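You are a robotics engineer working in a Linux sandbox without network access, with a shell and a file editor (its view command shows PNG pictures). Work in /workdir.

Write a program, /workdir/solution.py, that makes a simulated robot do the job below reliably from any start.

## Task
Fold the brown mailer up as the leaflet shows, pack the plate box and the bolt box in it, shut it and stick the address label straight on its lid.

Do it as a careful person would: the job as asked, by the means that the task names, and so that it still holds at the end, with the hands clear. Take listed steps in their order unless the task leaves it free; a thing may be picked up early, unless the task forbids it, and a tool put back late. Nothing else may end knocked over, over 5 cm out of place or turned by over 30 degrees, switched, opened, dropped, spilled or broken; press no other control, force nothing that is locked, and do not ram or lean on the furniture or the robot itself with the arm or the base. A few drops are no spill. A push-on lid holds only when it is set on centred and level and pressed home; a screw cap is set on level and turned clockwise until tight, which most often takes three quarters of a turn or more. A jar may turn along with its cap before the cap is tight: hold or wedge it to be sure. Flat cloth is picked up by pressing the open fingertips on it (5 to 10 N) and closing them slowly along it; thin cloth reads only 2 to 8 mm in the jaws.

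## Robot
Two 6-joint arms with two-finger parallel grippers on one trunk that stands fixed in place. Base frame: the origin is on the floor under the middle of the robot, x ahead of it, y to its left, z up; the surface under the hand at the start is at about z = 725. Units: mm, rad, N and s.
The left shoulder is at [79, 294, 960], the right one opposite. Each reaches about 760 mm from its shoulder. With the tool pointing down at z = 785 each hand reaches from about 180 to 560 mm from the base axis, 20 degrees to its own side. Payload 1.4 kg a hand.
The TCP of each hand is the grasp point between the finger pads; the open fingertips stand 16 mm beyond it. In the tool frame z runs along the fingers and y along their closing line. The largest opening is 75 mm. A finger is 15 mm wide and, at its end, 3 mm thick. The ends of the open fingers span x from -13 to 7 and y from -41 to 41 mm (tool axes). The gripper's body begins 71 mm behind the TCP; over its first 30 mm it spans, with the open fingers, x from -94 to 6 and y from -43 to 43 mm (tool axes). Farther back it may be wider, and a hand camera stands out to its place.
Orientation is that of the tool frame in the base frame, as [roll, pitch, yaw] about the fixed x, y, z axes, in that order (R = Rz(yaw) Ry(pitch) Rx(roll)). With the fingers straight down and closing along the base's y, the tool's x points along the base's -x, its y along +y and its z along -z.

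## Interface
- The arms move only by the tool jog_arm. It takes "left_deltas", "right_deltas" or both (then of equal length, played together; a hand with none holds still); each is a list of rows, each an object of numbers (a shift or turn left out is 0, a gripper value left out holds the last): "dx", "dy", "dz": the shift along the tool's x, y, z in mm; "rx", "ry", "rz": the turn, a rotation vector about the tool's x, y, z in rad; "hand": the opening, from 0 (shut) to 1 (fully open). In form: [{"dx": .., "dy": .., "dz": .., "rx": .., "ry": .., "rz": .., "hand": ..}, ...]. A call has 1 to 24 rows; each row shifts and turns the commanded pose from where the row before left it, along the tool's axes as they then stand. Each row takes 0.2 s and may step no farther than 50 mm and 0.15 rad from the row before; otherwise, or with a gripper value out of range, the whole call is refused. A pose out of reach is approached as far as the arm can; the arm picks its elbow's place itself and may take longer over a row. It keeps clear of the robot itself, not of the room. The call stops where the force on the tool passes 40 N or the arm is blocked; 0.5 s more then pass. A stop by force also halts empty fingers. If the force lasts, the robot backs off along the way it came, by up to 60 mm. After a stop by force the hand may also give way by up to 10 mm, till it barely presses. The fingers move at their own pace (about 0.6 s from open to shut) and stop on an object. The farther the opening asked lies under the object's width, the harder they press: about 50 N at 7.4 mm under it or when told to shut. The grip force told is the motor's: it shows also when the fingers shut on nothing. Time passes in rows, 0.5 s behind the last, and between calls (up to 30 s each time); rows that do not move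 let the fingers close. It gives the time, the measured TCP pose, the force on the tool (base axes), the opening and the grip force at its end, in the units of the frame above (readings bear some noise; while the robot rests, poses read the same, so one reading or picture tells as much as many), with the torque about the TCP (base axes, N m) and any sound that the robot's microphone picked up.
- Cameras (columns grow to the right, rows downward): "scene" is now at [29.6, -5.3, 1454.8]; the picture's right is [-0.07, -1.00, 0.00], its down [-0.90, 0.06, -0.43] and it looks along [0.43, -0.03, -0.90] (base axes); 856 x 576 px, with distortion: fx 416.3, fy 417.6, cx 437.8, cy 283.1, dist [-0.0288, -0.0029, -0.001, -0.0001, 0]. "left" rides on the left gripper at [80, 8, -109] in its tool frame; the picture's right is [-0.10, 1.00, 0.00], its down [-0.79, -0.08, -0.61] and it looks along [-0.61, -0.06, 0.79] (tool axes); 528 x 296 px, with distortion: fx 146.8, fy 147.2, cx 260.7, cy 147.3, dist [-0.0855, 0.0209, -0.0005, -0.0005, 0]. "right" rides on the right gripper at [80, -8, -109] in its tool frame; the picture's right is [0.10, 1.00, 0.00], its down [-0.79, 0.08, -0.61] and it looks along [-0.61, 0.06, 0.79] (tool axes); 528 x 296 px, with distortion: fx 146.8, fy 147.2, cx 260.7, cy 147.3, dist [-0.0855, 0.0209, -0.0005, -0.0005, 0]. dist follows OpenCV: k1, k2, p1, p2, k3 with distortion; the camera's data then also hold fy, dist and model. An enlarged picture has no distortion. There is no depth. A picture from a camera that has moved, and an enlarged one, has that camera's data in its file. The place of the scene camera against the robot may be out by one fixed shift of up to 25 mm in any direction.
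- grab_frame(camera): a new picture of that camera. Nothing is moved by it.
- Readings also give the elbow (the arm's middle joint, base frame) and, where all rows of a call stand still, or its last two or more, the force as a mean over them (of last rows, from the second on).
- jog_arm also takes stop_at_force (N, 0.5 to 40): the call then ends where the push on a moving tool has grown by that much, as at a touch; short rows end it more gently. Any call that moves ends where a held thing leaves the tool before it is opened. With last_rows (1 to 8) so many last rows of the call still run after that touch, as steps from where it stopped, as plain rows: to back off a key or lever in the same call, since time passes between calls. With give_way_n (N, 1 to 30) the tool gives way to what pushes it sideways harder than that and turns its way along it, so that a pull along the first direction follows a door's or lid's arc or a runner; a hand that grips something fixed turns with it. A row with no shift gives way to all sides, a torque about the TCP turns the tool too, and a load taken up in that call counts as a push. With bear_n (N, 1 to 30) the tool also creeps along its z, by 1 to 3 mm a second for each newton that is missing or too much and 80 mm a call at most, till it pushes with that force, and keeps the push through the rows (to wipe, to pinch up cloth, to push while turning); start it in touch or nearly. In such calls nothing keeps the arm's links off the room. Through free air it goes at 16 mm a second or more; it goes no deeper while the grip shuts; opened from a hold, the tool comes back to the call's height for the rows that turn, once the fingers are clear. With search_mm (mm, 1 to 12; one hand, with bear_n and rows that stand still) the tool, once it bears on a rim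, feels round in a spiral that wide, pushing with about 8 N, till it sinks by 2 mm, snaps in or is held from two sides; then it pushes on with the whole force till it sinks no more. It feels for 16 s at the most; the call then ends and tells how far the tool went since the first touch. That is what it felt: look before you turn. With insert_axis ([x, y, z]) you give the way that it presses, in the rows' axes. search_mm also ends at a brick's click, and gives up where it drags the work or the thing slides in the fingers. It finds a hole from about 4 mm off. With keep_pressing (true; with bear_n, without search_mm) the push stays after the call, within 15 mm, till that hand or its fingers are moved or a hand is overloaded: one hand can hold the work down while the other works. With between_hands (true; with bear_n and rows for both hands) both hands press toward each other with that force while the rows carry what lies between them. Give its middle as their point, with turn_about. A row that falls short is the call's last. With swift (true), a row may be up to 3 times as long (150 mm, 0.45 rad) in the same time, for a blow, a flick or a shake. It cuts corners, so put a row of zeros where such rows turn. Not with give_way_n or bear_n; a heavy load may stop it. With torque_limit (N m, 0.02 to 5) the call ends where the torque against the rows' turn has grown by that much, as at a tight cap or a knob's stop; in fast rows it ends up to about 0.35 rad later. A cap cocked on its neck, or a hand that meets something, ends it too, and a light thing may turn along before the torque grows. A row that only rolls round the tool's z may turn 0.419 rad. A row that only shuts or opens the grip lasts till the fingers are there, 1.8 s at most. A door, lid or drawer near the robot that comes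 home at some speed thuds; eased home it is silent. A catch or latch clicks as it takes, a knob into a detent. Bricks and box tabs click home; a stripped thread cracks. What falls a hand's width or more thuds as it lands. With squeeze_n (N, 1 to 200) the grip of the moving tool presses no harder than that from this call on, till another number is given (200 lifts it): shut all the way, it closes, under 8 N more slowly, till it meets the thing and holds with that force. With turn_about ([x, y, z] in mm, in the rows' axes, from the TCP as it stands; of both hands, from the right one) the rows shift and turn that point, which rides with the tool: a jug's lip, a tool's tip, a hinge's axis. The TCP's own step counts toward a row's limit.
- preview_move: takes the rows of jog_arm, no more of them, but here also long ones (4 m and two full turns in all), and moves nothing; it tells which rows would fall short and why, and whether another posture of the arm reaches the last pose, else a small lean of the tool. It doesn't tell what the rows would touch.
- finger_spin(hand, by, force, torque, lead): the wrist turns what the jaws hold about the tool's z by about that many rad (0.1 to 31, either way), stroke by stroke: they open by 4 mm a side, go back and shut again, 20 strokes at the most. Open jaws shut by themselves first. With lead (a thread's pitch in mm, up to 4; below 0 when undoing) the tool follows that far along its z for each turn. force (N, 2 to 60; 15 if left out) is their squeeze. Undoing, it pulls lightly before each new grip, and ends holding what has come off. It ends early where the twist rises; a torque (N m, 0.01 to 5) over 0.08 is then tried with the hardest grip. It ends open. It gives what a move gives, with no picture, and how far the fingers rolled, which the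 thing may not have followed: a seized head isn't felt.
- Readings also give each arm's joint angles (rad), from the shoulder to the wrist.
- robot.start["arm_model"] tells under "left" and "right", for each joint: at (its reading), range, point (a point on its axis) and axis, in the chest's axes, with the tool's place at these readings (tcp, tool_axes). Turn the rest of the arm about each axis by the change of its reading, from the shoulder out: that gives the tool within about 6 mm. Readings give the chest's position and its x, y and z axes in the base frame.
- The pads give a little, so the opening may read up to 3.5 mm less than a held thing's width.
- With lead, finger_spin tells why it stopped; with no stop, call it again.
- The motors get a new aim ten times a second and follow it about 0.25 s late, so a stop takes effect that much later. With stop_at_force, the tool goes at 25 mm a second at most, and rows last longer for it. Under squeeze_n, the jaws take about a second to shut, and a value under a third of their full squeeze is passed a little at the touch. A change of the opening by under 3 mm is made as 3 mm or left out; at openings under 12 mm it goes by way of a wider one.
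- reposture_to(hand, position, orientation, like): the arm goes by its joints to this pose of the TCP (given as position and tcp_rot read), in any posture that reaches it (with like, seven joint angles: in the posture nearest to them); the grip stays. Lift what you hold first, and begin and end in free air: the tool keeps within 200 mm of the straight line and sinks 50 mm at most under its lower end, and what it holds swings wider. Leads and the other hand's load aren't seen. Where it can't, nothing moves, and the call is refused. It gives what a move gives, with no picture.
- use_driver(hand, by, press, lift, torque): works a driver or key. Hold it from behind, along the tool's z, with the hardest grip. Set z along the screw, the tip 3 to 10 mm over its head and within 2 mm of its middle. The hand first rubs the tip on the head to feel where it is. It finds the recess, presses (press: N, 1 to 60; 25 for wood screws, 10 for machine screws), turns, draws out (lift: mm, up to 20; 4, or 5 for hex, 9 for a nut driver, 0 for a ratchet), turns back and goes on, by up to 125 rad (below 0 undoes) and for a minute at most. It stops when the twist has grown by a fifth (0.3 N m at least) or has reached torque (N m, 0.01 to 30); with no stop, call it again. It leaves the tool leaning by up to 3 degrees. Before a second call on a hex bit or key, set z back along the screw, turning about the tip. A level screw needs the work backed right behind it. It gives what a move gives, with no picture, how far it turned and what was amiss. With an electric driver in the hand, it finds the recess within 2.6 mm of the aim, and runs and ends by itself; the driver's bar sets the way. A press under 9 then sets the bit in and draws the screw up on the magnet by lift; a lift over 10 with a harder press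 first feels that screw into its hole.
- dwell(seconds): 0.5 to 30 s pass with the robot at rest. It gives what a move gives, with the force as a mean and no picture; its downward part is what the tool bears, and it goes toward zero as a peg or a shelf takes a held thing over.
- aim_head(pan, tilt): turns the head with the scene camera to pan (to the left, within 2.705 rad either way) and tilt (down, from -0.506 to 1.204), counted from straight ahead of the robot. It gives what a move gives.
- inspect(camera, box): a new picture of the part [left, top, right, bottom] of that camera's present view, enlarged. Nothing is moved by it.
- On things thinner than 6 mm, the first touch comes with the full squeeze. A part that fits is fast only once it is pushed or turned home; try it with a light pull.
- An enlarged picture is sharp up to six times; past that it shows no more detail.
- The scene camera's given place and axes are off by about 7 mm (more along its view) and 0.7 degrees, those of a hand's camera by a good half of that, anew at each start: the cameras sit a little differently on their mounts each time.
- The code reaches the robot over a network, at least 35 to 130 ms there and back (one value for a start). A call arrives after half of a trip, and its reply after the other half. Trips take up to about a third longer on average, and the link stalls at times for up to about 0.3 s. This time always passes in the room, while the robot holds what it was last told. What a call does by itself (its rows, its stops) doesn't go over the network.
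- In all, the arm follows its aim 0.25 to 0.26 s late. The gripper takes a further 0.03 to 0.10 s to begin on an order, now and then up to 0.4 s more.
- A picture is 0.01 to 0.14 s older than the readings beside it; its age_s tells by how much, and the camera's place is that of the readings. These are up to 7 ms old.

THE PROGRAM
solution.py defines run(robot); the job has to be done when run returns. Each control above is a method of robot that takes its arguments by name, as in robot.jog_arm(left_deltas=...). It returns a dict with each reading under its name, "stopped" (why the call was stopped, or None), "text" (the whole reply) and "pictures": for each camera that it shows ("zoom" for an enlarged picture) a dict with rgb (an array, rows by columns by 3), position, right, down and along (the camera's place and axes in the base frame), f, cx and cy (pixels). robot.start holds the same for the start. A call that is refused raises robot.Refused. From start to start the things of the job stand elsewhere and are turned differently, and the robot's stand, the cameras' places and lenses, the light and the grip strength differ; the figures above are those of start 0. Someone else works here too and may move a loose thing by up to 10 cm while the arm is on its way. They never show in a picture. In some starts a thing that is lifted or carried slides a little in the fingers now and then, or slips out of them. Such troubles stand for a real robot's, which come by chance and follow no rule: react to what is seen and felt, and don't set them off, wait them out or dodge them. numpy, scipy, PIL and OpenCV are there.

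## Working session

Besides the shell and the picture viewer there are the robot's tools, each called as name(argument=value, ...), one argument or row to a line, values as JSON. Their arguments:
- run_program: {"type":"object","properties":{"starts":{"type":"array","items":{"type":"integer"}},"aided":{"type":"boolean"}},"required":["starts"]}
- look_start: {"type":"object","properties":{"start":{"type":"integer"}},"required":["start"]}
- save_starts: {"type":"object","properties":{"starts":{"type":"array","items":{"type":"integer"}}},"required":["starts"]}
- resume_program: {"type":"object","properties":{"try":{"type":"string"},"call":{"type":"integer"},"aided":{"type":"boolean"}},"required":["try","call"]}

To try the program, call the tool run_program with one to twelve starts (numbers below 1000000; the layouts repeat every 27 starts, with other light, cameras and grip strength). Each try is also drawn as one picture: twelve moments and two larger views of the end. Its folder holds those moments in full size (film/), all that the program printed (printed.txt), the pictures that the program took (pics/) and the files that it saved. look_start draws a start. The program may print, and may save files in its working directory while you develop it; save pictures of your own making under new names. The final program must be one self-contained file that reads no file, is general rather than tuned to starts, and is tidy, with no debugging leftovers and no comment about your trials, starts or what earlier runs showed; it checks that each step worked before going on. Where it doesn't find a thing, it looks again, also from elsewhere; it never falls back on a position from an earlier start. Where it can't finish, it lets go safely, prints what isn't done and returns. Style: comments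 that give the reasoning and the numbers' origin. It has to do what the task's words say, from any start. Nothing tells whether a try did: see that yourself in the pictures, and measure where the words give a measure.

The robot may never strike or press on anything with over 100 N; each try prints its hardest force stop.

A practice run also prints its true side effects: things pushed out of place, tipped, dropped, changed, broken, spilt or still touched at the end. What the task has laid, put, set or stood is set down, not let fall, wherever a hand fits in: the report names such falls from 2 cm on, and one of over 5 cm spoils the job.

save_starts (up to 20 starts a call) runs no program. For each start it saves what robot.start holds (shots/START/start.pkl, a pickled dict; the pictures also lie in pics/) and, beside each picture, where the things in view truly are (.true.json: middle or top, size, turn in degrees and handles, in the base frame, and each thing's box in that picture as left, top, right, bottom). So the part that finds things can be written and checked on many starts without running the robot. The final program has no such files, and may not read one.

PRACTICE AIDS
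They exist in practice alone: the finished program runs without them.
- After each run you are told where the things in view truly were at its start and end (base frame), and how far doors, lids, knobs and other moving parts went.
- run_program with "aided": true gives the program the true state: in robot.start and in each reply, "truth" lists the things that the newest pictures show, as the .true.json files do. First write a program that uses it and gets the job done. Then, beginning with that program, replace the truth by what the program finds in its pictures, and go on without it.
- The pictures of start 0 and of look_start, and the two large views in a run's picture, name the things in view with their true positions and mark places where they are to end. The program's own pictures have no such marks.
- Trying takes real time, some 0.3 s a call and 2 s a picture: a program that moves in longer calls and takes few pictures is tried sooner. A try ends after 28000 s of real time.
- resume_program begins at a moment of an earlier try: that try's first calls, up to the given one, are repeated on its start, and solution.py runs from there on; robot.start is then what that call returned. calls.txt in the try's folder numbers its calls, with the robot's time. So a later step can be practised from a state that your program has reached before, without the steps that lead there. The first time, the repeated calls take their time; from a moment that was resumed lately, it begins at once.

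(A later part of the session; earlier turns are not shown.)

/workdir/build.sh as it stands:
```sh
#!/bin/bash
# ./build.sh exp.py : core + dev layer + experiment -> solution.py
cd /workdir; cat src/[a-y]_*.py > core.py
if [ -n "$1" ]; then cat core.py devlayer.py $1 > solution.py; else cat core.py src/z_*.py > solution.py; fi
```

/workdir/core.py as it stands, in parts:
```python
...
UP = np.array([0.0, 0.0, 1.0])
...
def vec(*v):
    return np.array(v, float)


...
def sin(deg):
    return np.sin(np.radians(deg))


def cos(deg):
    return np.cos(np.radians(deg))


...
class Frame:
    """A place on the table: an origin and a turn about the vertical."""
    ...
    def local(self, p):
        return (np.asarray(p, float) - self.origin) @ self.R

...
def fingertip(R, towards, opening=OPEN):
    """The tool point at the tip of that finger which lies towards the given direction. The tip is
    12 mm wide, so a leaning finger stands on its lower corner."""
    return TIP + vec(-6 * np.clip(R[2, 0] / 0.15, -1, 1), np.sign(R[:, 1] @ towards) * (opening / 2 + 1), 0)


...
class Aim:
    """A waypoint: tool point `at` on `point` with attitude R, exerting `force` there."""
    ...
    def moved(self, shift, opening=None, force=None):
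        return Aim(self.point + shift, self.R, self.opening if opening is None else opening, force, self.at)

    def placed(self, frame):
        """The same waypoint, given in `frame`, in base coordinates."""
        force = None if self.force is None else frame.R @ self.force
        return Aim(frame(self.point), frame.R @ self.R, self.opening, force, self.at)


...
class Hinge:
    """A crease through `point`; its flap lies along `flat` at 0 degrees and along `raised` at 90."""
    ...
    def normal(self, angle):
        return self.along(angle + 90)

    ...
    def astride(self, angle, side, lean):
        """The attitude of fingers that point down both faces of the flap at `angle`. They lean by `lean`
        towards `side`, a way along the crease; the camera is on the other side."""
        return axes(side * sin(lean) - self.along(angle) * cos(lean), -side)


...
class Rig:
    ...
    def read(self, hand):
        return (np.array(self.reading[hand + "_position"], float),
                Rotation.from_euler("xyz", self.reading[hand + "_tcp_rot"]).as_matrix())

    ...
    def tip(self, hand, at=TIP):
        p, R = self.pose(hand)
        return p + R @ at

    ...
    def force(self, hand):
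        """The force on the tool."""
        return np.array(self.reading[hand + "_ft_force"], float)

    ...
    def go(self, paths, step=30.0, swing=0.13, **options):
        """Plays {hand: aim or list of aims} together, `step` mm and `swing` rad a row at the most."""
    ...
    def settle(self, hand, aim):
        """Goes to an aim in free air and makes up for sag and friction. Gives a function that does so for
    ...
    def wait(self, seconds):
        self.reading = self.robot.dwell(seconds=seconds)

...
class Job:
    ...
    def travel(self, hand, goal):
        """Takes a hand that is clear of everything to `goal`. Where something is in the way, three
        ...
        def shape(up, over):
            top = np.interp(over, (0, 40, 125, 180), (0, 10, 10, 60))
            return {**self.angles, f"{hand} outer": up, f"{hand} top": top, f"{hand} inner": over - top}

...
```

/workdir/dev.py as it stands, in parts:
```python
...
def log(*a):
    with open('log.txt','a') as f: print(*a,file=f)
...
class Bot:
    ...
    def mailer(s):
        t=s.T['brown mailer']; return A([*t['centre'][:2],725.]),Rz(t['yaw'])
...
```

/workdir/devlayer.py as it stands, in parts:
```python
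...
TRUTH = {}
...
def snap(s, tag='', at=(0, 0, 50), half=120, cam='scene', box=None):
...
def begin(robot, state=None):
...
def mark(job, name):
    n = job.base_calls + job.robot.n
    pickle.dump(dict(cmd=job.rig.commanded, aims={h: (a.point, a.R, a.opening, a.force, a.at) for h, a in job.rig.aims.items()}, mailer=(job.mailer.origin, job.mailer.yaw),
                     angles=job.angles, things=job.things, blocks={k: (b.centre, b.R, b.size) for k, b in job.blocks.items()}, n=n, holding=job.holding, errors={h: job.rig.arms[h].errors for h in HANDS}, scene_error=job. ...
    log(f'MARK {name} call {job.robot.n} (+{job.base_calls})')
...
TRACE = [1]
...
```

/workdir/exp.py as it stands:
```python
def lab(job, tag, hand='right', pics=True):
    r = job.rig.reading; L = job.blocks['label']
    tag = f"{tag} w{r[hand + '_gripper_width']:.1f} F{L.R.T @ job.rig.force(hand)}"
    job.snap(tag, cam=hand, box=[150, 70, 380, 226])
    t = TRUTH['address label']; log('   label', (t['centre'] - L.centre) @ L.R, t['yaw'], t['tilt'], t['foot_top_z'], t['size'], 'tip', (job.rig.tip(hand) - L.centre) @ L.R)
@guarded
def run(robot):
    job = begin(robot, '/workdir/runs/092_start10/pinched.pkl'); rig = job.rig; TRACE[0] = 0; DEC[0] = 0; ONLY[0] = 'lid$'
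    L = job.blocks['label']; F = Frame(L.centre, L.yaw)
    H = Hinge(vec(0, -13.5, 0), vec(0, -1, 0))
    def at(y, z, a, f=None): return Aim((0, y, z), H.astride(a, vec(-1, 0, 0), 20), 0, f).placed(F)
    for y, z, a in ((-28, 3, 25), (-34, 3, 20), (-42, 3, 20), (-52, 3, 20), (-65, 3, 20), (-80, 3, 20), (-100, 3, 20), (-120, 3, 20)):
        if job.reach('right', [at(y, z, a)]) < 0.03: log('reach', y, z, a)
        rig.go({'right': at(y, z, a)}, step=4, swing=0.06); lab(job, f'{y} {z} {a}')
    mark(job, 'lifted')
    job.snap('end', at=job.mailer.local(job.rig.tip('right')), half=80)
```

resume_program(
  try="092_start10",
  call=601,
  aided=true,
)

```text
start 10: the program ran to its end; ended at 1145 s after 18 calls; force stops 0; side effects: kit label is still touched; picture: runs/094_start10/film.png
truly, at the start (base frame, mm): brown mailer middle [394.0, 21.0, 726.0], turned -90.0 degrees; plate box middle [336.0, 366.0, 735.0], turned -179.0 degrees; brown mailer inside top [398.0, 21.0, 728.0], turned -90.0 degrees; bolt box middle [536.0, 351.0, 734.0], turned 176.0 degrees; address label middle [570.0, -256.0, 800.0], turned -124.0 degrees; brown mailer left inner wall middle [394.0, 230.0, 726.0], turned to 0.0 degrees (shut 90.0, open 0.0); brown mailer left wall top middle [394.0, 196.0, 726.0], turned to 0.0 degrees (shut 90.0, open 0.0); brown mailer left outer wall middle [394.0, 161.0, 726.0], turned to 0.0 degrees (shut 90.0, open 0.0); brown mailer right front ear middle [302.0, -111.0, 726.0], turned to -0.0 degrees (shut 90.0, open 0.0); brown mailer front wall middle [301.0, 21.0, 726.0], turned to 0.0 degrees (shut 90.0, open 0.0); brown mailer left front ear middle [302.0, 153.0, 726.0], turned to -0.0 degrees (shut 90.0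, open 0.0); brown mailer left back ear middle [486.0, 153.0, 726.0], turned to 0.0 degrees (shut 90.0, open 0.0); brown mailer right outer wall middle [394.0, -119.0, 726.0], turned to 0.0 degrees (shut 90.0, open 0.0); brown mailer right wall top middle [393.0, -154.0, 726.0], turned to 0.0 degrees (shut 90.0, open 0.0); brown mailer right inner wall middle [393.0, -188.0, 726.0], turned to 0.0 degrees (shut 90.0, open 0.0); brown mailer right back ear middle [485.0, -112.0, 726.0], turned to 0.0 degrees (shut 90.0, open 0.0)
truly, at the end (base frame, mm): brown mailer middle [379.0, -6.0, 726.0], turned -91.0 degrees; address label middle [496.0, -220.0, 805.0], turned -124.0 degrees; label feeder middle [534.0, -245.0, 762.0], turned -124.0 degrees; brown mailer right wall top middle [378.0, -111.0, 790.0], turned to 87.1 degrees (shut 90.0, open 0.0); brown mailer right outer wall middle [378.0, -114.0, 758.0], turned to 89.6 degrees (shut 90.0, open 0.0); brown mailer right inner wall middle [378.0, -107.0, 759.0], turned to 92.2 degrees (shut 90.0, open 0.0); brown mailer back wall middle [440.0, -7.0, 758.0], turned to 91.2 degrees (shut 90.0, open 0.0); brown mailer lid middle [380.0, -6.0, 787.0], turned to 91.0 degrees (shut 90.0, open 0.0); brown mailer front wall middle [317.0, -5.0, 758.0], turned to 89.3 degrees (shut 90.0, open 0.0); brown mailer left inner wall middle [381.0, 96.0, 759.0], turned to 92.5 degrees (shut 90.0, open 0.0); brown mailer left wall top middle [381.0, 100.0, 790.0], turned to 86.8 degrees (shut 90.0, open 0.0); brown mailer left outer wall middle [381.0, 103.0, 758.0], turned to 89.6 degrees (shut 90.0, open 0.0); leaflet middle [814.0, -369.0, 858.0], turned -87.0 degrees
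truly, parts that move: brown mailer left inner wall turns from 90 (shut) to 0 (open) degrees: 0 at the start, 0 to 92.5 on the way, 92.5 at the end; brown mailer left wall top turns from 90 (shut) to 0 (open) degrees: 0 at the start, 0 to 86.8 on the way, 86.8 at the end; brown mailer left outer wall turns from 90 (shut) to 0 (open) degrees: 0 at the start, 0 to 89.6 on the way, 89.6 at the end; brown mailer right front ear turns from 90 (shut) to 0 (open) degrees: -0 at the start, -0 to -0 on the way, -0 at the end; brown mailer front wall turns from 90 (shut) to 0 (open) degrees: 0 at the start, 0 to 89.3 on the way, 89.3 at the end; brown mailer left front ear turns from 90 (shut) to 0 (open) degrees: -0 at the start, -0 to -0 on the way, -0 at the end; brown mailer left back ear turns from 90 (shut) to 0 (open) degrees: 0 at the start, 0 to 0 on the way, 0 at the end; brown mailer right outer wall turns from 90 (shut) to 0 (open) degrees: 0 at the start, 0 to 89.6 on the way, 89.6 at the end
```

```bash
cd /workdir && W=220 ./L 30
```

```text
/workdir/runs/094_start10/
SNAP 0 1134s -28 3 25 w0.1 F[-5 4 0.]: lid=91
 label [6 6 6.] -123.0 0 [800.0, 812.0] [90.0, 75.0, 0.0] tip [ -5 -25 6.]
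SNAP 1 1135s -34 3 20 w0.1 F[-3 6 1.]: lid=91
 label [6 5 5.] -123.0 0 [800.0, 810.0] [90.0, 75.0, 0.0] tip [ -5 -26 5.]
SNAP 2 1136s -42 3 20 w0.1 F[-4 16 1.]: lid=91
 label [6 4 5.] -123.0 0 [800.0, 810.0] [90.0, 75.0, 0.0] tip [ -5 -29 6.]
SNAP 3 1138s -52 3 20 w0.1 F[-2 10 -1.]: lid=91
 label [ 7 -7 5.] -123.0 0 [800.0, 809.0] [90.0, 75.0, 0.0] tip [ -3 -39 5.]
SNAP 4 1139s -65 3 20 w0.1 F[-2 11 -0.]: lid=91
 label [ 10 -20 5.] -123.0 0 [800.0, 809.0] [90.0, 75.0, 0.0] tip [ -1 -52 5.]
SNAP 5 1141s -80 3 20 w0.1 F[-3 10 0.]: lid=91
 label [ 11 -35 5.] -123.0 0 [800.0, 809.0] [90.0, 75.0, 0.0] tip [ 1 -67 6.]
SNAP 6 1143s -100 3 20 w0.1 F[-2 9 0.]: lid=91
 label [ 14 -55 5.] -124.0 0 [800.0, 809.0] [90.0, 75.0, 0.0] tip [ 3 -86 5.]
SNAP 7 1145s -120 3 20 w0.1 F[-1 10 -0.]: lid=91
 label [ 15 -75 5.] -124.0 0 [800.0, 809.0] [90.0, 75.0, 0.0] tip [ 5 -107 5.]
MARK lifted call 16 (+601)
SNAP 8 1145s end: lid=91
```

```bash
cd /workdir && ls runs/093_start10/pics/*.png | tail -12 && python3 -c "
import cv2,glob,numpy as np
f=sorted(glob.glob('runs/093_start10/pics/*zoom.png'))
ims=[cv2.imread(x) for x in f]
print([i.shape for i in ims])
a=[ims[i] for i in (-9,-6,-4,-2)]
h,w=a[0].shape[:2]
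c=[cv2.resize(x[:int(h*.6),int(w*.3):int(w*.72)],None,fx=2,fy=2,interpolation=cv2.INTER_CUBIC) for x in a]
cv2.imwrite('tmp/a.jpg',np.vstack([np.hstack(c[:2]),np.hstack(c[2:])]))
"
```

```text
runs/093_start10/pics/668_zoom.png
runs/093_start10/pics/670_zoom.png
runs/093_start10/pics/672_zoom.png
runs/093_start10/pics/674_zoom.png
runs/093_start10/pics/676_zoom.png
runs/093_start10/pics/678_zoom.png
runs/093_start10/pics/680_zoom.png
runs/093_start10/pics/682_zoom.png
runs/093_start10/pics/684_zoom.png
runs/093_start10/pics/686_zoom.png
runs/093_start10/pics/687_scene.png
runs/093_start10/pics/688_zoom.png
[(296, 528, 3), (296, 528, 3), (296, 528, 3), (296, 528, 3), (296, 528, 3), (296, 528, 3), (296, 528, 3), (296, 528, 3), (296, 528, 3), (296, 528, 3), (296, 528, 3), (575, 856, 3)]
```

View /workdir/tmp/a.jpg

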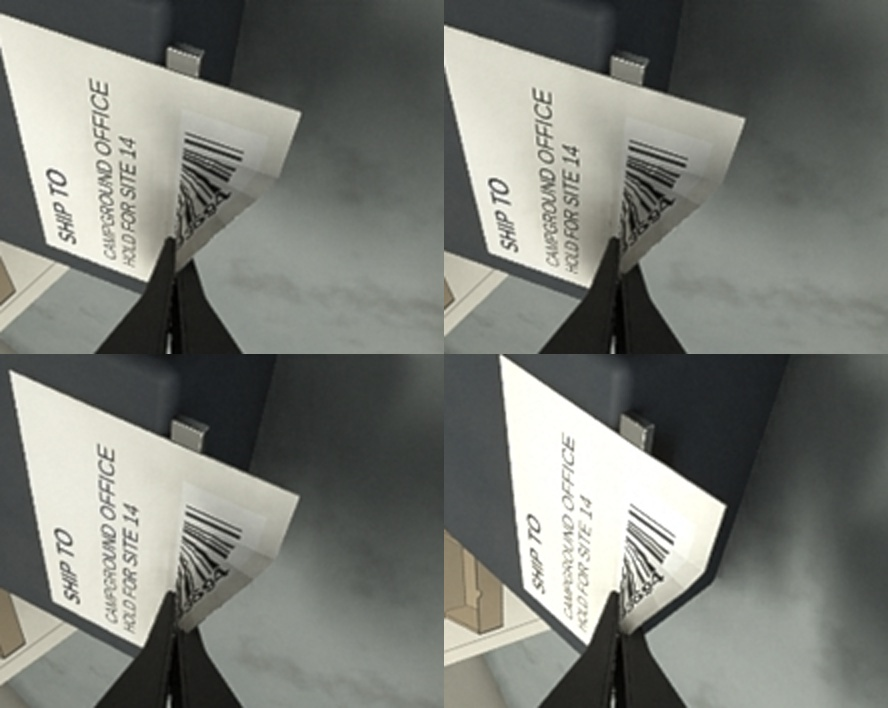

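```bash
cd /workdir && python3 - <<'EOF'
s=open('exp.py').read()
i=s.index('    for y, z, a in (')
s=s[:i]+'''    rig.go({'right': [at(-13.5 - 10 * cos(a), 10 * sin(a), a) for a in range(35, 86, 5)]}, step=4, swing=0.06); lab(job, 'steep')
    mark(job, 'steep')
    here = rig.here('right')
    for f in (2, 4, 6, 8, 10, 12):
        rig.go({'right': here.moved(0, 0, f * UP)}, step=4, swing=0.06); rig.wait(1.5); lab(job, f'pull {f}')
    for z in (10, 25, 45):
        rig.go({'right': here.moved(z * UP, 0, 10 * UP)}, step=4, swing=0.06); lab(job, f'up {z}')
    job.snap('end', at=job.mailer.local(job.rig.tip('right')), half=80)
'''
open('exp.py','w').write(s)
EOF
./build.sh exp.py && python3 dry.py 10 'WARN|reach'
```

```text
dry ok 10 calls 26 s; cpu 0.4
```

resume_program(
  try="092_start10",
  call=601,
  aided=true,
)

```text
start 10: the program ran to its end; ended at 1164 s after 28 calls; force stops 0; side effects: kit label is still touched; picture: runs/095_start10/film.png
truly, at the start (base frame, mm): brown mailer middle [394.0, 21.0, 726.0], turned -90.0 degrees; plate box middle [336.0, 366.0, 735.0], turned -179.0 degrees; brown mailer inside top [398.0, 21.0, 728.0], turned -90.0 degrees; bolt box middle [536.0, 351.0, 734.0], turned 176.0 degrees; address label middle [570.0, -256.0, 800.0], turned -124.0 degrees; brown mailer left inner wall middle [394.0, 230.0, 726.0], turned to 0.0 degrees (shut 90.0, open 0.0); brown mailer left wall top middle [394.0, 196.0, 726.0], turned to 0.0 degrees (shut 90.0, open 0.0); brown mailer left outer wall middle [394.0, 161.0, 726.0], turned to 0.0 degrees (shut 90.0, open 0.0); brown mailer right front ear middle [302.0, -111.0, 726.0], turned to -0.0 degrees (shut 90.0, open 0.0); brown mailer front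 wall middle [301.0, 21.0, 726.0], turned to 0.0 degrees (shut 90.0, open 0.0); brown mailer left front ear middle [302.0, 153.0, 726.0], turned to -0.0 degrees (shut 90.0, open 0.0); brown mailer left back ear middle [486.0, 153.0, 726.0], turned to 0.0 degrees (shut 90.0, open 0.0); brown mailer right outer wall middle [394.0, -119.0, 726.0], turned to 0.0 degrees (shut 90.0, open 0.0); brown mailer right wall top middle [393.0, -154.0, 726.0], turned to 0.0 degrees (shut 90.0, open 0.0); brown mailer right inner wall middle [393.0, -188.0, 726.0], turned to 0.0 degrees (shut 90.0, open 0.0); brown mailer right back ear middle [485.0, -112.0, 726.0], turned to 0.0 degrees (shut 90.0, open 0.0)
truly, at the end (base frame, mm): address label middle [581.0, -263.0, 827.0], turned -124.0 degrees; label feeder middle [613.0, -284.0, 772.0], turned -124.0 degrees; brown mailer right wall top middle [378.0, -111.0, 790.0], turned to 87.1 degrees (shut 90.0, open 0.0); brown mailer right outer wall middle [378.0, -114.0, 758.0], turned to 89.6 degrees (shut 90.0, open 0.0); brown mailer right inner wall middle [378.0, -107.0, 759.0], turned to 92.2 degrees (shut 90.0, open 0.0); leaflet middle [814.0, -369.0, 858.0], turned -87.0 degrees; brown mailer back wall middle [440.0, -7.0, 758.0], turned to 91.2 degrees (shut 90.0, open 0.0); brown mailer lid middle [380.0, -6.0, 787.0], turned to 91.0 degrees (shut 90.0, open 0.0); brown mailer left wall top middle [381.0, 100.0, 790.0], turned to 86.8 degrees (shut 90.0, open 0.0); brown mailer front wall middle [317.0, -5.0, 758.0], turned to 89.3 degrees (shut 90.0, open 0.0); brown mailer left outer wall middle [381.0, 103.0, 758.0], turned to 89.6 degrees (shut 90.0, open 0.0); brown mailer left inner wall middle [381.0, 96.0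, 759.0], turned to 92.5 degrees (shut 90.0, open 0.0)
truly, parts that move: brown mailer left inner wall turns from 90 (shut) to 0 (open) degrees: 0 at the start, 0 to 92.5 on the way, 92.5 at the end; brown mailer left wall top turns from 90 (shut) to 0 (open) degrees: 0 at the start, 0 to 86.8 on the way, 86.8 at the end; brown mailer left outer wall turns from 90 (shut) to 0 (open) degrees: 0 at the start, 0 to 89.6 on the way, 89.6 at the end; brown mailer right front ear turns from 90 (shut) to 0 (open) degrees: -0 at the start, -0 to -0 on the way, -0 at the end; brown mailer front wall turns from 90 (shut) to 0 (open) degrees: 0 at the start, 0 to 89.3 on the way, 89.3 at the end; brown mailer left front ear turns from 90 (shut) to 0 (open) degrees: -0 at the start, -0 to -0 on the way, -0 at the end; brown mailer left back ear turns from 90 (shut) to 0 (open) degrees: 0 at the start, 0 to 0 on the way, 0 at the end; brown mailer right outer wall turns from 90 (shut) to 0 (open) degrees: 0 at the start, 0 to 89.6 on the way, 89.6 at the end
```

```bash
cd /workdir && W=220 ./L 30
```

```text
/workdir/runs/095_start10/
SNAP 0 1138s steep w0.1 F[ 1 -3 1.]: lid=91
 label [10 10 13.] -124.0 0 [800.0, 826.0] [90.0, 75.0, 0.0] tip [ -5 -13 9.]
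MARK steep call 2 (+601)
SNAP 1 1141s pull 2 w0.1 F[ 1 -2 -0.]: lid=91
 label [10 10 13.] -124.0 0 [800.0, 826.0] [90.0, 75.0, 0.0] tip [ -7 -13 10.]
SNAP 2 1145s pull 4 w0.1 F[ 0 -2 -1.]: lid=91 | [379.0, -6.0 -91
 label [10 10 13.] -124.0 0 [800.0, 826.0] [90.0, 75.0, 0.0] tip [ -6 -13 10.]
SNAP 3 1148s pull 6 w0.1 F[ 1 -1 -1.]: lid=91
 label [10 10 13.] -124.0 0 [800.0, 826.0] [90.0, 75.0, 0.0] tip [ -7 -13 12.]
SNAP 4 1152s pull 8 w0.1 F[-0 -2 -1.]: lid=91 | [379.0, -6.0 -91
 label [10 10 13.] -124.0 0 [800.0, 826.0] [90.0, 75.0, 0.0] tip [ -8 -13 14.]
SNAP 5 1155s pull 10 w0.1 F[-1 -1 -5.]: lid=91
 label [10 10 13.] -124.0 0 [800.0, 826.0] [90.0, 75.0, 0.0] tip [ -8 -13 15.]
SNAP 6 1159s pull 12 w0.1 F[ 1 -1 -8.]: lid=91 | [379.0, -6.0 -91
 label [10 10 13.] -124.0 0 [800.0, 826.0] [90.0, 75.0, 0.0] tip [ -8 -13 15.]
SNAP 7 1160s up 10 w0.1 F[ 1 -2 -10.]: lid=91
 label [10 10 13.] -124.0 0 [800.0, 826.0] [90.0, 75.0, 0.0] tip [ -8 -13 15.]
SNAP 8 1162s up 25 w0.1 F[ 4 -3 -12.]: lid=91 | [379.0, -6.0 -91
 label [ 8 12 17.] -124.0 2 [803.0, 830.0] [90.0, 75.0, 0.0] tip [ -7 -10 24.]
SNAP 9 1164s up 45 w0.0 F[ 0 1 -14.]: lid=91
 label [ 5 19 27.] -124.0 9 [810.0, 844.0] [90.0, 75.0, 0.0] tip [-9 -2 40.]
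SNAP 10 1164s end: lid=91
```

```bash
cd /workdir && cat > exp.py <<'EOF'
def lab(job, tag, hand='right', pics=True):
    r = job.rig.reading; L = job.blocks['label']
    tag = f"{tag} w{r[hand + '_gripper_width']:.1f} F{L.R.T @ job.rig.force(hand)}"
    job.snap(tag, cam=hand, box=[150, 50, 380, 206])
    t = TRUTH['address label']; log('   label', (t['centre'] - L.centre) @ L.R, t['yaw'], t['tilt'], t['foot_top_z'], 'tip', (job.rig.tip(hand) - L.centre) @ L.R)
@guarded
def run(robot):
    job = begin(robot, '/workdir/runs/092_start10/closed.pkl'); rig = job.rig; TRACE[0] = 0; DEC[0] = 0; ONLY[0] = 'zzz'
    L = job.blocks['label']; F = Frame(L.centre, L.yaw); X = 36
    H = Hinge(vec(0, -13.5, 0), vec(0, -1, 0)); a = 30
    R = H.astride(a, vec(-1, 0, 0), 20)
    def low(y, z, w=36): return Aim((X, y, z), R, w, at=fingertip(R, -H.normal(a), w)).placed(F)
    def at(y, z, a, f=None): return Aim((X, y, z), H.astride(a, vec(-1, 0, 0), 20), 0, f).placed(F)
    job.travel('right', low(-65, 0))
    mend = rig.settle('right', low(-50, -16))
    rig.go({'right': mend(low(-24, -16))}, step=6)
    rig.go({'right': mend(low(-24, 3))}, step=4); lab(job, 'up')
    rig.go({'right': [mend(low(-24, 3, w)) for w in (30, 24, 18, 12, 6, 0, 0, 0)]}, squeeze_n=200); lab(job, 'shut')
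    mark(job, 'pinched')
    rig.go({'right': [at(-13.5 - 10 * cos(a), 10 * sin(a), a) for a in range(35, 71, 5)]}, step=4, swing=0.06); lab(job, 'steep')
    here = rig.here('right')
    for f in (4, 8, 12):
        rig.go({'right': here.moved(0, 0, f * UP)}, step=4, swing=0.06); rig.wait(1.5); lab(job, f'pull {f}')
    for z in (10, 25, 45, 70):
        rig.go({'right': here.moved(z * UP, 0, 10 * UP)}, step=4, swing=0.06); lab(job, f'up {z}')
    job.snap('end', at=job.mailer.local(job.rig.tip('right')), half=80)
EOF
./build.sh exp.py && python3 dry.py 10 'WARN|reach'
```

```text
dry ok 13 calls 32 s; cpu 0.5
```

resume_program(
  try="092_start10",
  call=584,
  aided=true,
)

```text
start 10: the program ran to its end; ended at 1156 s after 31 calls; force stops 0; side effects: kit label is still touched; picture: runs/096_start10/film.png
truly, at the start (base frame, mm): brown mailer middle [394.0, 21.0, 726.0], turned -90.0 degrees; plate box middle [336.0, 366.0, 735.0], turned -179.0 degrees; brown mailer inside top [398.0, 21.0, 728.0], turned -90.0 degrees; bolt box middle [536.0, 351.0, 734.0], turned 176.0 degrees; address label middle [570.0, -256.0, 800.0], turned -124.0 degrees; brown mailer left inner wall middle [394.0, 230.0, 726.0], turned to 0.0 degrees (shut 90.0, open 0.0); brown mailer left wall top middle [394.0, 196.0, 726.0], turned to 0.0 degrees (shut 90.0, open 0.0); brown mailer left outer wall middle [394.0, 161.0, 726.0], turned to 0.0 degrees (shut 90.0, open 0.0); brown mailer right front ear middle [302.0, -111.0, 726.0], turned to -0.0 degrees (shut 90.0, open 0.0); brown mailer front wall middle [301.0, 21.0, 726.0], turned to 0.0 degrees (shut 90.0, open 0.0); brown mailer left front ear middle [302.0, 153.0, 726.0], turned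 to -0.0 degrees (shut 90.0, open 0.0); brown mailer left back ear middle [486.0, 153.0, 726.0], turned to 0.0 degrees (shut 90.0, open 0.0); brown mailer right outer wall middle [394.0, -119.0, 726.0], turned to 0.0 degrees (shut 90.0, open 0.0); brown mailer right wall top middle [393.0, -154.0, 726.0], turned to 0.0 degrees (shut 90.0, open 0.0); brown mailer right inner wall middle [393.0, -188.0, 726.0], turned to 0.0 degrees (shut 90.0, open 0.0); brown mailer right back ear middle [485.0, -112.0, 726.0], turned to 0.0 degrees (shut 90.0, open 0.0)
truly, at the end (base frame, mm): address label middle [601.0, -252.0, 905.0], turned -119.0 degrees; label feeder middle [608.0, -281.0, 762.0], turned -124.0 degrees; leaflet middle [814.0, -369.0, 858.0], turned -87.0 degrees; brown mailer right wall top middle [378.0, -111.0, 790.0], turned to 87.1 degrees (shut 90.0, open 0.0); brown mailer right outer wall middle [378.0, -114.0, 758.0], turned to 89.6 degrees (shut 90.0, open 0.0); brown mailer right lid wing middle [378.0, -103.0, 764.0], turned to 89.1 degrees (shut 90.0, open 0.0); brown mailer right inner wall middle [378.0, -107.0, 759.0], turned to 92.2 degrees (shut 90.0, open 0.0); brown mailer back wall middle [440.0, -7.0, 758.0], turned to 91.2 degrees (shut 90.0, open 0.0); brown mailer left wall top middle [381.0, 100.0, 790.0], turned to 86.8 degrees (shut 90.0, open 0.0); brown mailer lid middle [380.0, -6.0, 787.0], turned to 91.0 degrees (shut 90.0, open 0.0); brown mailer left outer wall middle [381.0, 103.0, 758.0], turned to 89.6 degrees (shut 90.0, open 0.0); brown mailer left inner wall middle [381.0, 96.0, 759.0], turned to 92.5 degrees (shut 90.0, open 0.0); brown mailer left lid wing middle [381.0, 92.0, 764.0], turned to 89.1 degrees (shut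 90.0, open 0.0); brown mailer tuck flap middle [322.0, -5.0, 757.0], turned to 91.5 degrees (shut 90.0, open 0.0); brown mailer front wall middle [317.0, -5.0, 758.0], turned to 89.3 degrees (shut 90.0, open 0.0)
truly, parts that move: brown mailer left inner wall turns from 90 (shut) to 0 (open) degrees: 0 at the start, 0 to 92.5 on the way, 92.5 at the end; brown mailer left wall top turns from 90 (shut) to 0 (open) degrees: 0 at the start, 0 to 86.8 on the way, 86.8 at the end; brown mailer left outer wall turns from 90 (shut) to 0 (open) degrees: 0 at the start, 0 to 89.6 on the way, 89.6 at the end; brown mailer right front ear turns from 90 (shut) to 0 (open) degrees: -0 at the start, -0 to -0 on the way, -0 at the end; brown mailer front wall turns from 90 (shut) to 0 (open) degrees: 0 at the start, 0 to 89.3 on the way, 89.3 at the end; brown mailer left front ear turns from 90 (shut) to 0 (open) degrees: -0 at the start, -0 to -0 on the way, -0 at the end; brown mailer left back ear turns from 90 (shut) to 0 (open) degrees: 0 at the start, 0 to 0 on the way, 0 at the end; brown mailer right outer wall turns from 90 (shut) to 0 (open) degrees: 0 at the start, 0 to 89.6 on the way, 89.6 at the end
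```

```bash
cd /workdir && W=220 ./L 30
```

```text
/workdir/runs/096_start10/
SNAP 0 1128s up w36.3 F[ 1 1 -1.]:
 label [4 7 5.] -124.0 0 [800.0, 810.0] tip [ 30 -15 20.]
SNAP 1 1130s shut w0.0 F[ 2 -3 3.]:
 label [4 7 7.] -124.0 0 [800.0, 813.0] tip [ 31 -25 8.]
MARK pinched call 10 (+584)
SNAP 2 1135s steep w0.0 F[ 0 -1 1.]: | [379.0, -6.0 -91
 label [ 1 11 12.] -124.0 0 [800.0, 824.0] tip [ 32 -16 12.]
SNAP 3 1139s pull 4 w0.0 F[ 1 -3 -1.]: | [379.0, -6.0 -91
 label [ 1 12 12.] -124.0 0 [800.0, 825.0] tip [ 30 -16 14.]
SNAP 4 1144s pull 8 w0.0 F[-1 0 0.]:
 label [-15 32 26.] -121.0 39 [800.0, 853.0] tip [14 10 42.]
SNAP 5 1148s pull 12 w0.0 F[-0 0 -1.]:
 label [-24 40 46.] -119.0 64 [810.0, 883.0] tip [ 3 26 67.]
SNAP 6 1149s up 10 w0.0 F[ 2 -1 -2.]:
 label [-17 32 41.] -119.0 65 [805.0, 877.0] tip [10 19 63.]
SNAP 7 1151s up 25 w0.0 F[ 1 -1 1.]:
 label [-17 32 58.] -119.0 65 [822.0, 894.0] tip [ 9 18 80.]
SNAP 8 1153s up 45 w0.0 F[-0 -1 -1.]:
 label [-16 31 77.] -119.0 65 [841.0, 912.0] tip [10 19 99.]
SNAP 9 1155s up 70 w0.0 F[ 1 -1 -1.]:
 label [-16 30 104.] -119.0 65 [868.0, 940.0] tip [ 10 17 126.]
SNAP 10 1155s end:
```

View /workdir/runs/096_start10/strip0.jpg

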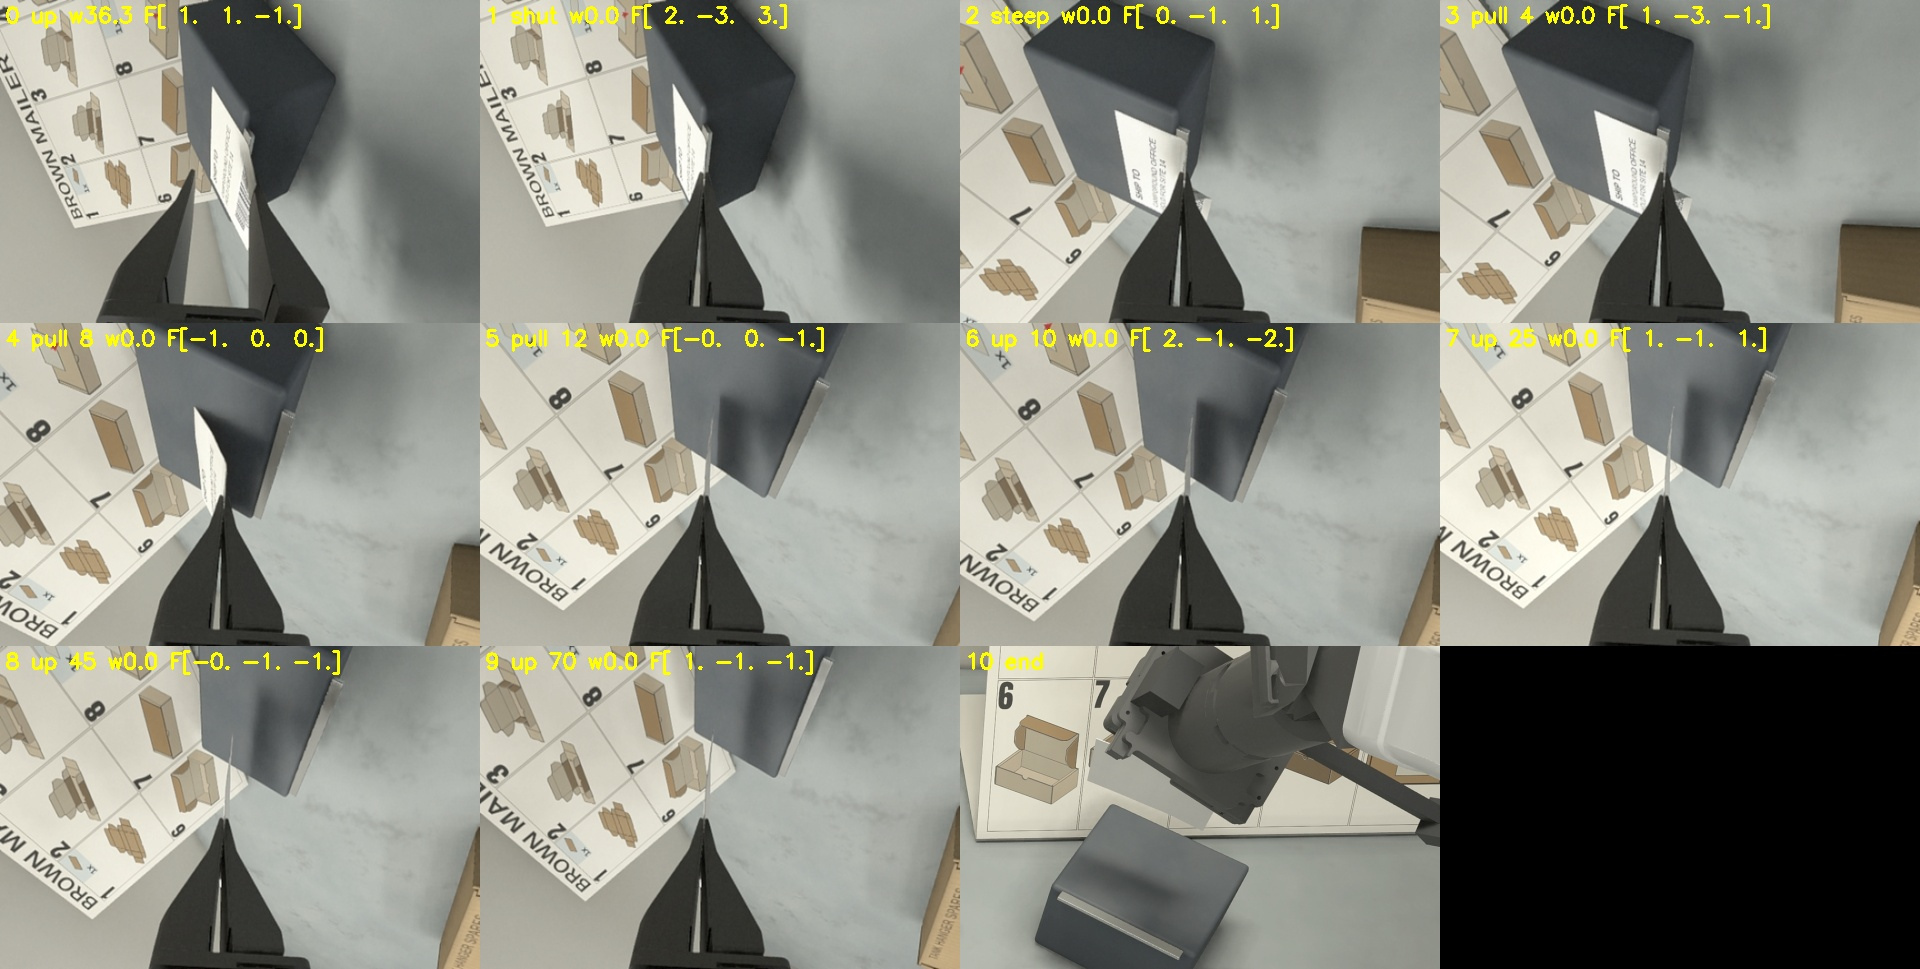

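```bash
cd /workdir
cat t10.py; cat src/p_shut.py
```

```text
import pickle, glob, json, numpy as np
exec(open('core.py').read())
np.set_printoptions(precision=2, suppress=True, linewidth=220)
class R: start = pickle.load(open('shots/10/start.pkl','rb'))
rig = Rig(R)
H = Hinge(vec(0, -13.5, 0), vec(0, -1, 0))
def att(angle, lean, flip):
    return H.astride(angle, vec(-1, 0, 0), lean) @ yawed(90 - 90 * flip)
def ok(frame, Rl, p, tree, z0=725):
    aims = [Aim(p - b * Rl[:, 2], Rl, 20).placed(frame) for b in (0, 12)]
    P, Q = stack(aims); c, r = arm_balls(rig.arms['right'], P, Q, 20)
    free = min((c[..., 2] - z0 - r).min(), (tree.query(c)[0] - r).min() + 12 if tree else 99)
    return min(rig.margin('right', P, Q).min(), free / 100)
phis = (-75, -60, -45, -30, 0, 30, 45, 60, 75)
print(' ' * 17, phis)
for n in range(27):
    T = {t['name']: t for f in glob.glob(f'shots/{n}/pics/*.true.json') for t in json.load(open(f))['things']}
    L = T['address label']; fr = Frame(L['centre'], L['yaw']); tree = cKDTree(Block(fr(0, 45.5, -37.5), fr.R, FEEDER).points())
    row = []
    for phi in phis:
        best = '  . '
        for t in (0, 10, 20, 30, 40, 50, 60, 70, 80):
            m = {f: ok(fr, att(t, phi, f), H.at(t, 12), tree) for f in (1, -1)}
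            f = max(m, key=m.get)
            if m[f] > 0.08: best = f"{t:3d}{'+' if f > 0 else '-'}"; break
        row.append(best)
    print(f"{n:2d} {L['centre'][0]:.0f} {L['centre'][1]:.0f} {L['yaw']:5.0f}", *row)
for cx, cy, yaw in [(380, 0, -90), (420, 0, -90), (460, 0, -90), (380, 0, -60), (380, 0, -30), (380, 0, -120), (420, 0, -120), (420, -100, -90)]:
    fr = Frame((cx, cy, 790), yaw); row = []
    for phi in phis:
        best = '  . '
        for t in (20, 30, 40, 50, 60):
            m = {f: ok(fr, att(t, phi, f), vec(0, -34, 3), None) for f in (1, -1)}
            if max(m.values()) > 0.1: best = f"{t:3d}" + ''.join('+' if f > 0 else '-' for f in m if m[f] > .1); break
        row.append(best)
    print(f"   {cx} {cy:4d} {yaw:5.0f}", *row)

    # ------------------------------------------------------------ shutting

    def hold_front(self, hand):
        """Pinches the front wall and presses it down. The hand leans far outwards, clear of lid and wings."""
        hinge = crease("front", {}, x=45 * SIDE[hand])
        grip = Aim(hinge.at(90, 36), hinge.astride(90, vec(-SIDE[hand], 0, 0), 42), 24)
        self.travel(hand, grip.moved(55 * UP).placed(self.mailer))
        self.play(hand, [grip], step=12)
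        self.play(hand, [grip.moved(0, 0)] * 4, squeeze_n=30)
        self.rig.go({hand: self.rig.here(hand).moved(0, 0, -14 * UP)}, step=8, squeeze_n=200)
        self.holding = hand

    def fold_wing(self, hand, over=146):
        """Pinches the wing and turns it about its crease; a push would fold the lid as well."""
        name = f"{hand} wing"
        hinge, first = crease(name, self.angles, y=205), self.angles.get(name, 0.0)

        def grip(angle, opening=0, back=0):
            R = hinge.astride(angle, -UP, 45) @ yawed(180)
            return Aim(hinge.at(angle, 35) - back * R[:, 2], R, opening)
        self.travel(hand, grip(first, 40, 55).placed(self.mailer))
        mend = self.rig.settle(hand, grip(first, 40).placed(self.mailer))
        self.rig.go({hand: [mend(grip(first).placed(self.mailer))] * 3}, squeeze_n=200)
        self.trace("pinched", hand)
        self.rig.go({hand: [mend(grip(a).placed(self.mailer)) for a in np.linspace(first, over, 20)]}, swing=0.14)
        self.rig.wait(5)
        self.trace("over", hand)
        self.play(hand, [grip(a) for a in np.linspace(over, 88, 8)] + [grip(88, 36)] * 2 + [grip(88, 36, 55)], swing=0.14)
        self.angles[name] = 86
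        self.trace("done", hand)

    def bend_tuck(self, hand, over=122, back=-45):
        """The tuck's crease is as stiff as the lid's, so a push would fold the lid instead.
        The hand pinches the tuck and turns it, while it leans on the lid the other way."""
        side, start = vec(-SIDE[hand], 0, 0), self.angles.get("lid", 0.0)

        def grip(lid, tuck, force=0.0, opening=0, radius=24):
            shape = {**self.angles, "lid": lid, "tuck": tuck}
            hinge = crease("tuck", shape, x=10 * SIDE[hand])
            aim = Aim(hinge.at(tuck, radius), hinge.astride(tuck, side, 40), opening)
            # Equal and opposite moments at both creases are one force through the lid's middle.
            middle = hinge.at(0, -59)
            return Aim(middle, aim.R, opening, -force * hinge.raised, (middle - aim.tcp) @ aim.R)
        first = self.angles.get("tuck", 0.0)
        arc = [grip(np.interp(a, (first, over), (start, back)), a, np.interp(a, (first, first + 40), (0, 5))) for a in np.linspace(first, over, 14)]
        forward = [grip(lid, over + back - lid, force) for lid, force in zip(np.linspace(back, 6, 6), (4, 2, 0, -1, -2, -2))]
        self.travel(hand, grip(start, first, 0, 50, 78).placed(self.mailer))
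        self.play(hand, [grip(start, first, 0, 50)], step=15)
        self.play(hand, [arc[0]] * 3, squeeze_n=200)
        self.play(hand, arc, step=30, swing=0.09)
        self.rig.wait(7)
        self.trace("over", hand)
        self.play(hand, forward, step=20)
        self.rig.wait(3)
        self.trace("forward", hand)
        self.play(hand, [grip(-2, 70)] + [grip(-2, 70, 0, 50)] * 3 + [grip(-2, 70, 0, 50, 78)], step=15)
        self.angles.update({"lid": -2, "tuck": 68})
        self.trace("bent", hand)

    def shut_lid(self, hand, bent=135, roll=25):
        """One fingertip bends the tuck under, the other comes behind the lid, and the palm bears on the fold.
        So held, the lid is carried down till the tuck is behind the front wall. Then the hand rolls onto
        the finger on the lid, which lets the tuck out, and presses."""
        side, start, first = vec(-SIDE[hand], 0, 0), self.angles["lid"], self.angles["tuck"]
        fold = lambda lid, x: crease("tuck", {**self.angles, "lid": lid}, x=x * SIDE[hand])

        def bending(lid, tuck, gap, force, behind=CARD / 2):
            hinge, aslant = fold(lid, -15), np.interp(tuck, (first, bent - 15), (5, roll))
            point, R = hinge.at(tuck, 36, behind), hinge.astride(-aslant, side, 45)
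            opening = ((point - hinge.point) @ hinge.raised + CARD / 2 + gap) / cos(aslant) - 2
            return Aim(point, R, opening, force * unit(hinge.at(0, -118) - point), fingertip(R, hinge.raised, opening))

        def carrying(lid, force=None):
            # Bearing down on the fold shuts the lid and keeps the box from sliding.
            hinge = fold(lid, 50)
            R, down = hinge.astride(-roll, side, 45), np.interp(lid, (20, 60), (8, 3.5))
            force = -down * UP - max(2.8 - down * sin(lid), 0) / cos(lid) * vec(0, 1, 0)
            return Aim(hinge.at(0, 2), R, 32, force, PALM + 10 * np.sign(R[:, 1] @ hinge.raised) * vec(0, 1, 0))

        def pressing(lid, aslant, opening, force=5.5):
            hinge = fold(lid, -15)
            R = hinge.astride(-aslant, side, 45)
            return Aim(hinge.at(0, -58, CARD / 2), R, opening, -force * UP, fingertip(R, -hinge.normal(-aslant), opening))
        arc = [bending(np.interp(a, (first, bent), (start, 8)), a, np.interp(a, (105, bent), (20, 0)), np.interp(a, (first, first + 25), (1, 5)))
               for a in np.linspace(first, bent, 9)]
        self.travel(hand, bending(start, first, 20, 0, 30).placed(self.mailer))
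        self.play(hand, arc + [carrying(8).moved(0)], step=10)
        self.angles.update({"lid": 10, "tuck": 150})
        self.trace(f"bent {self.mailer.local(self.rig.tip(hand, PALM))}", hand)
        self.release(self.holding)
        self.trace("alone", hand)
        self.track(hand, [carrying(lid) for lid in np.linspace(10, 72, 15)], 3, step=12)
        self.play(hand, [pressing(72, r, w) for r, w in ((34, 41), (47, 52), (60, 64), (72, 74))], swing=0.08)
        self.trace("rolled", hand)
        self.track(hand, [pressing(lid, lid, 74) for lid in (76, 81, 86, 90)], step=8)
        for force in (8, 14):
            self.play(hand, [pressing(90, 90, 74, force)] * 2)
            self.trace(f"pressed {self.mailer.local(self.rig.tip(hand, self.rig.aims[hand].at))}", hand)
        self.rig.wait(5)
        self.angles.update({"lid": 90, "tuck": 90})
        self.let_go(hand, 50)
        self.trace("shut", hand)

    def trace(self, tag, hand):
        pass
```

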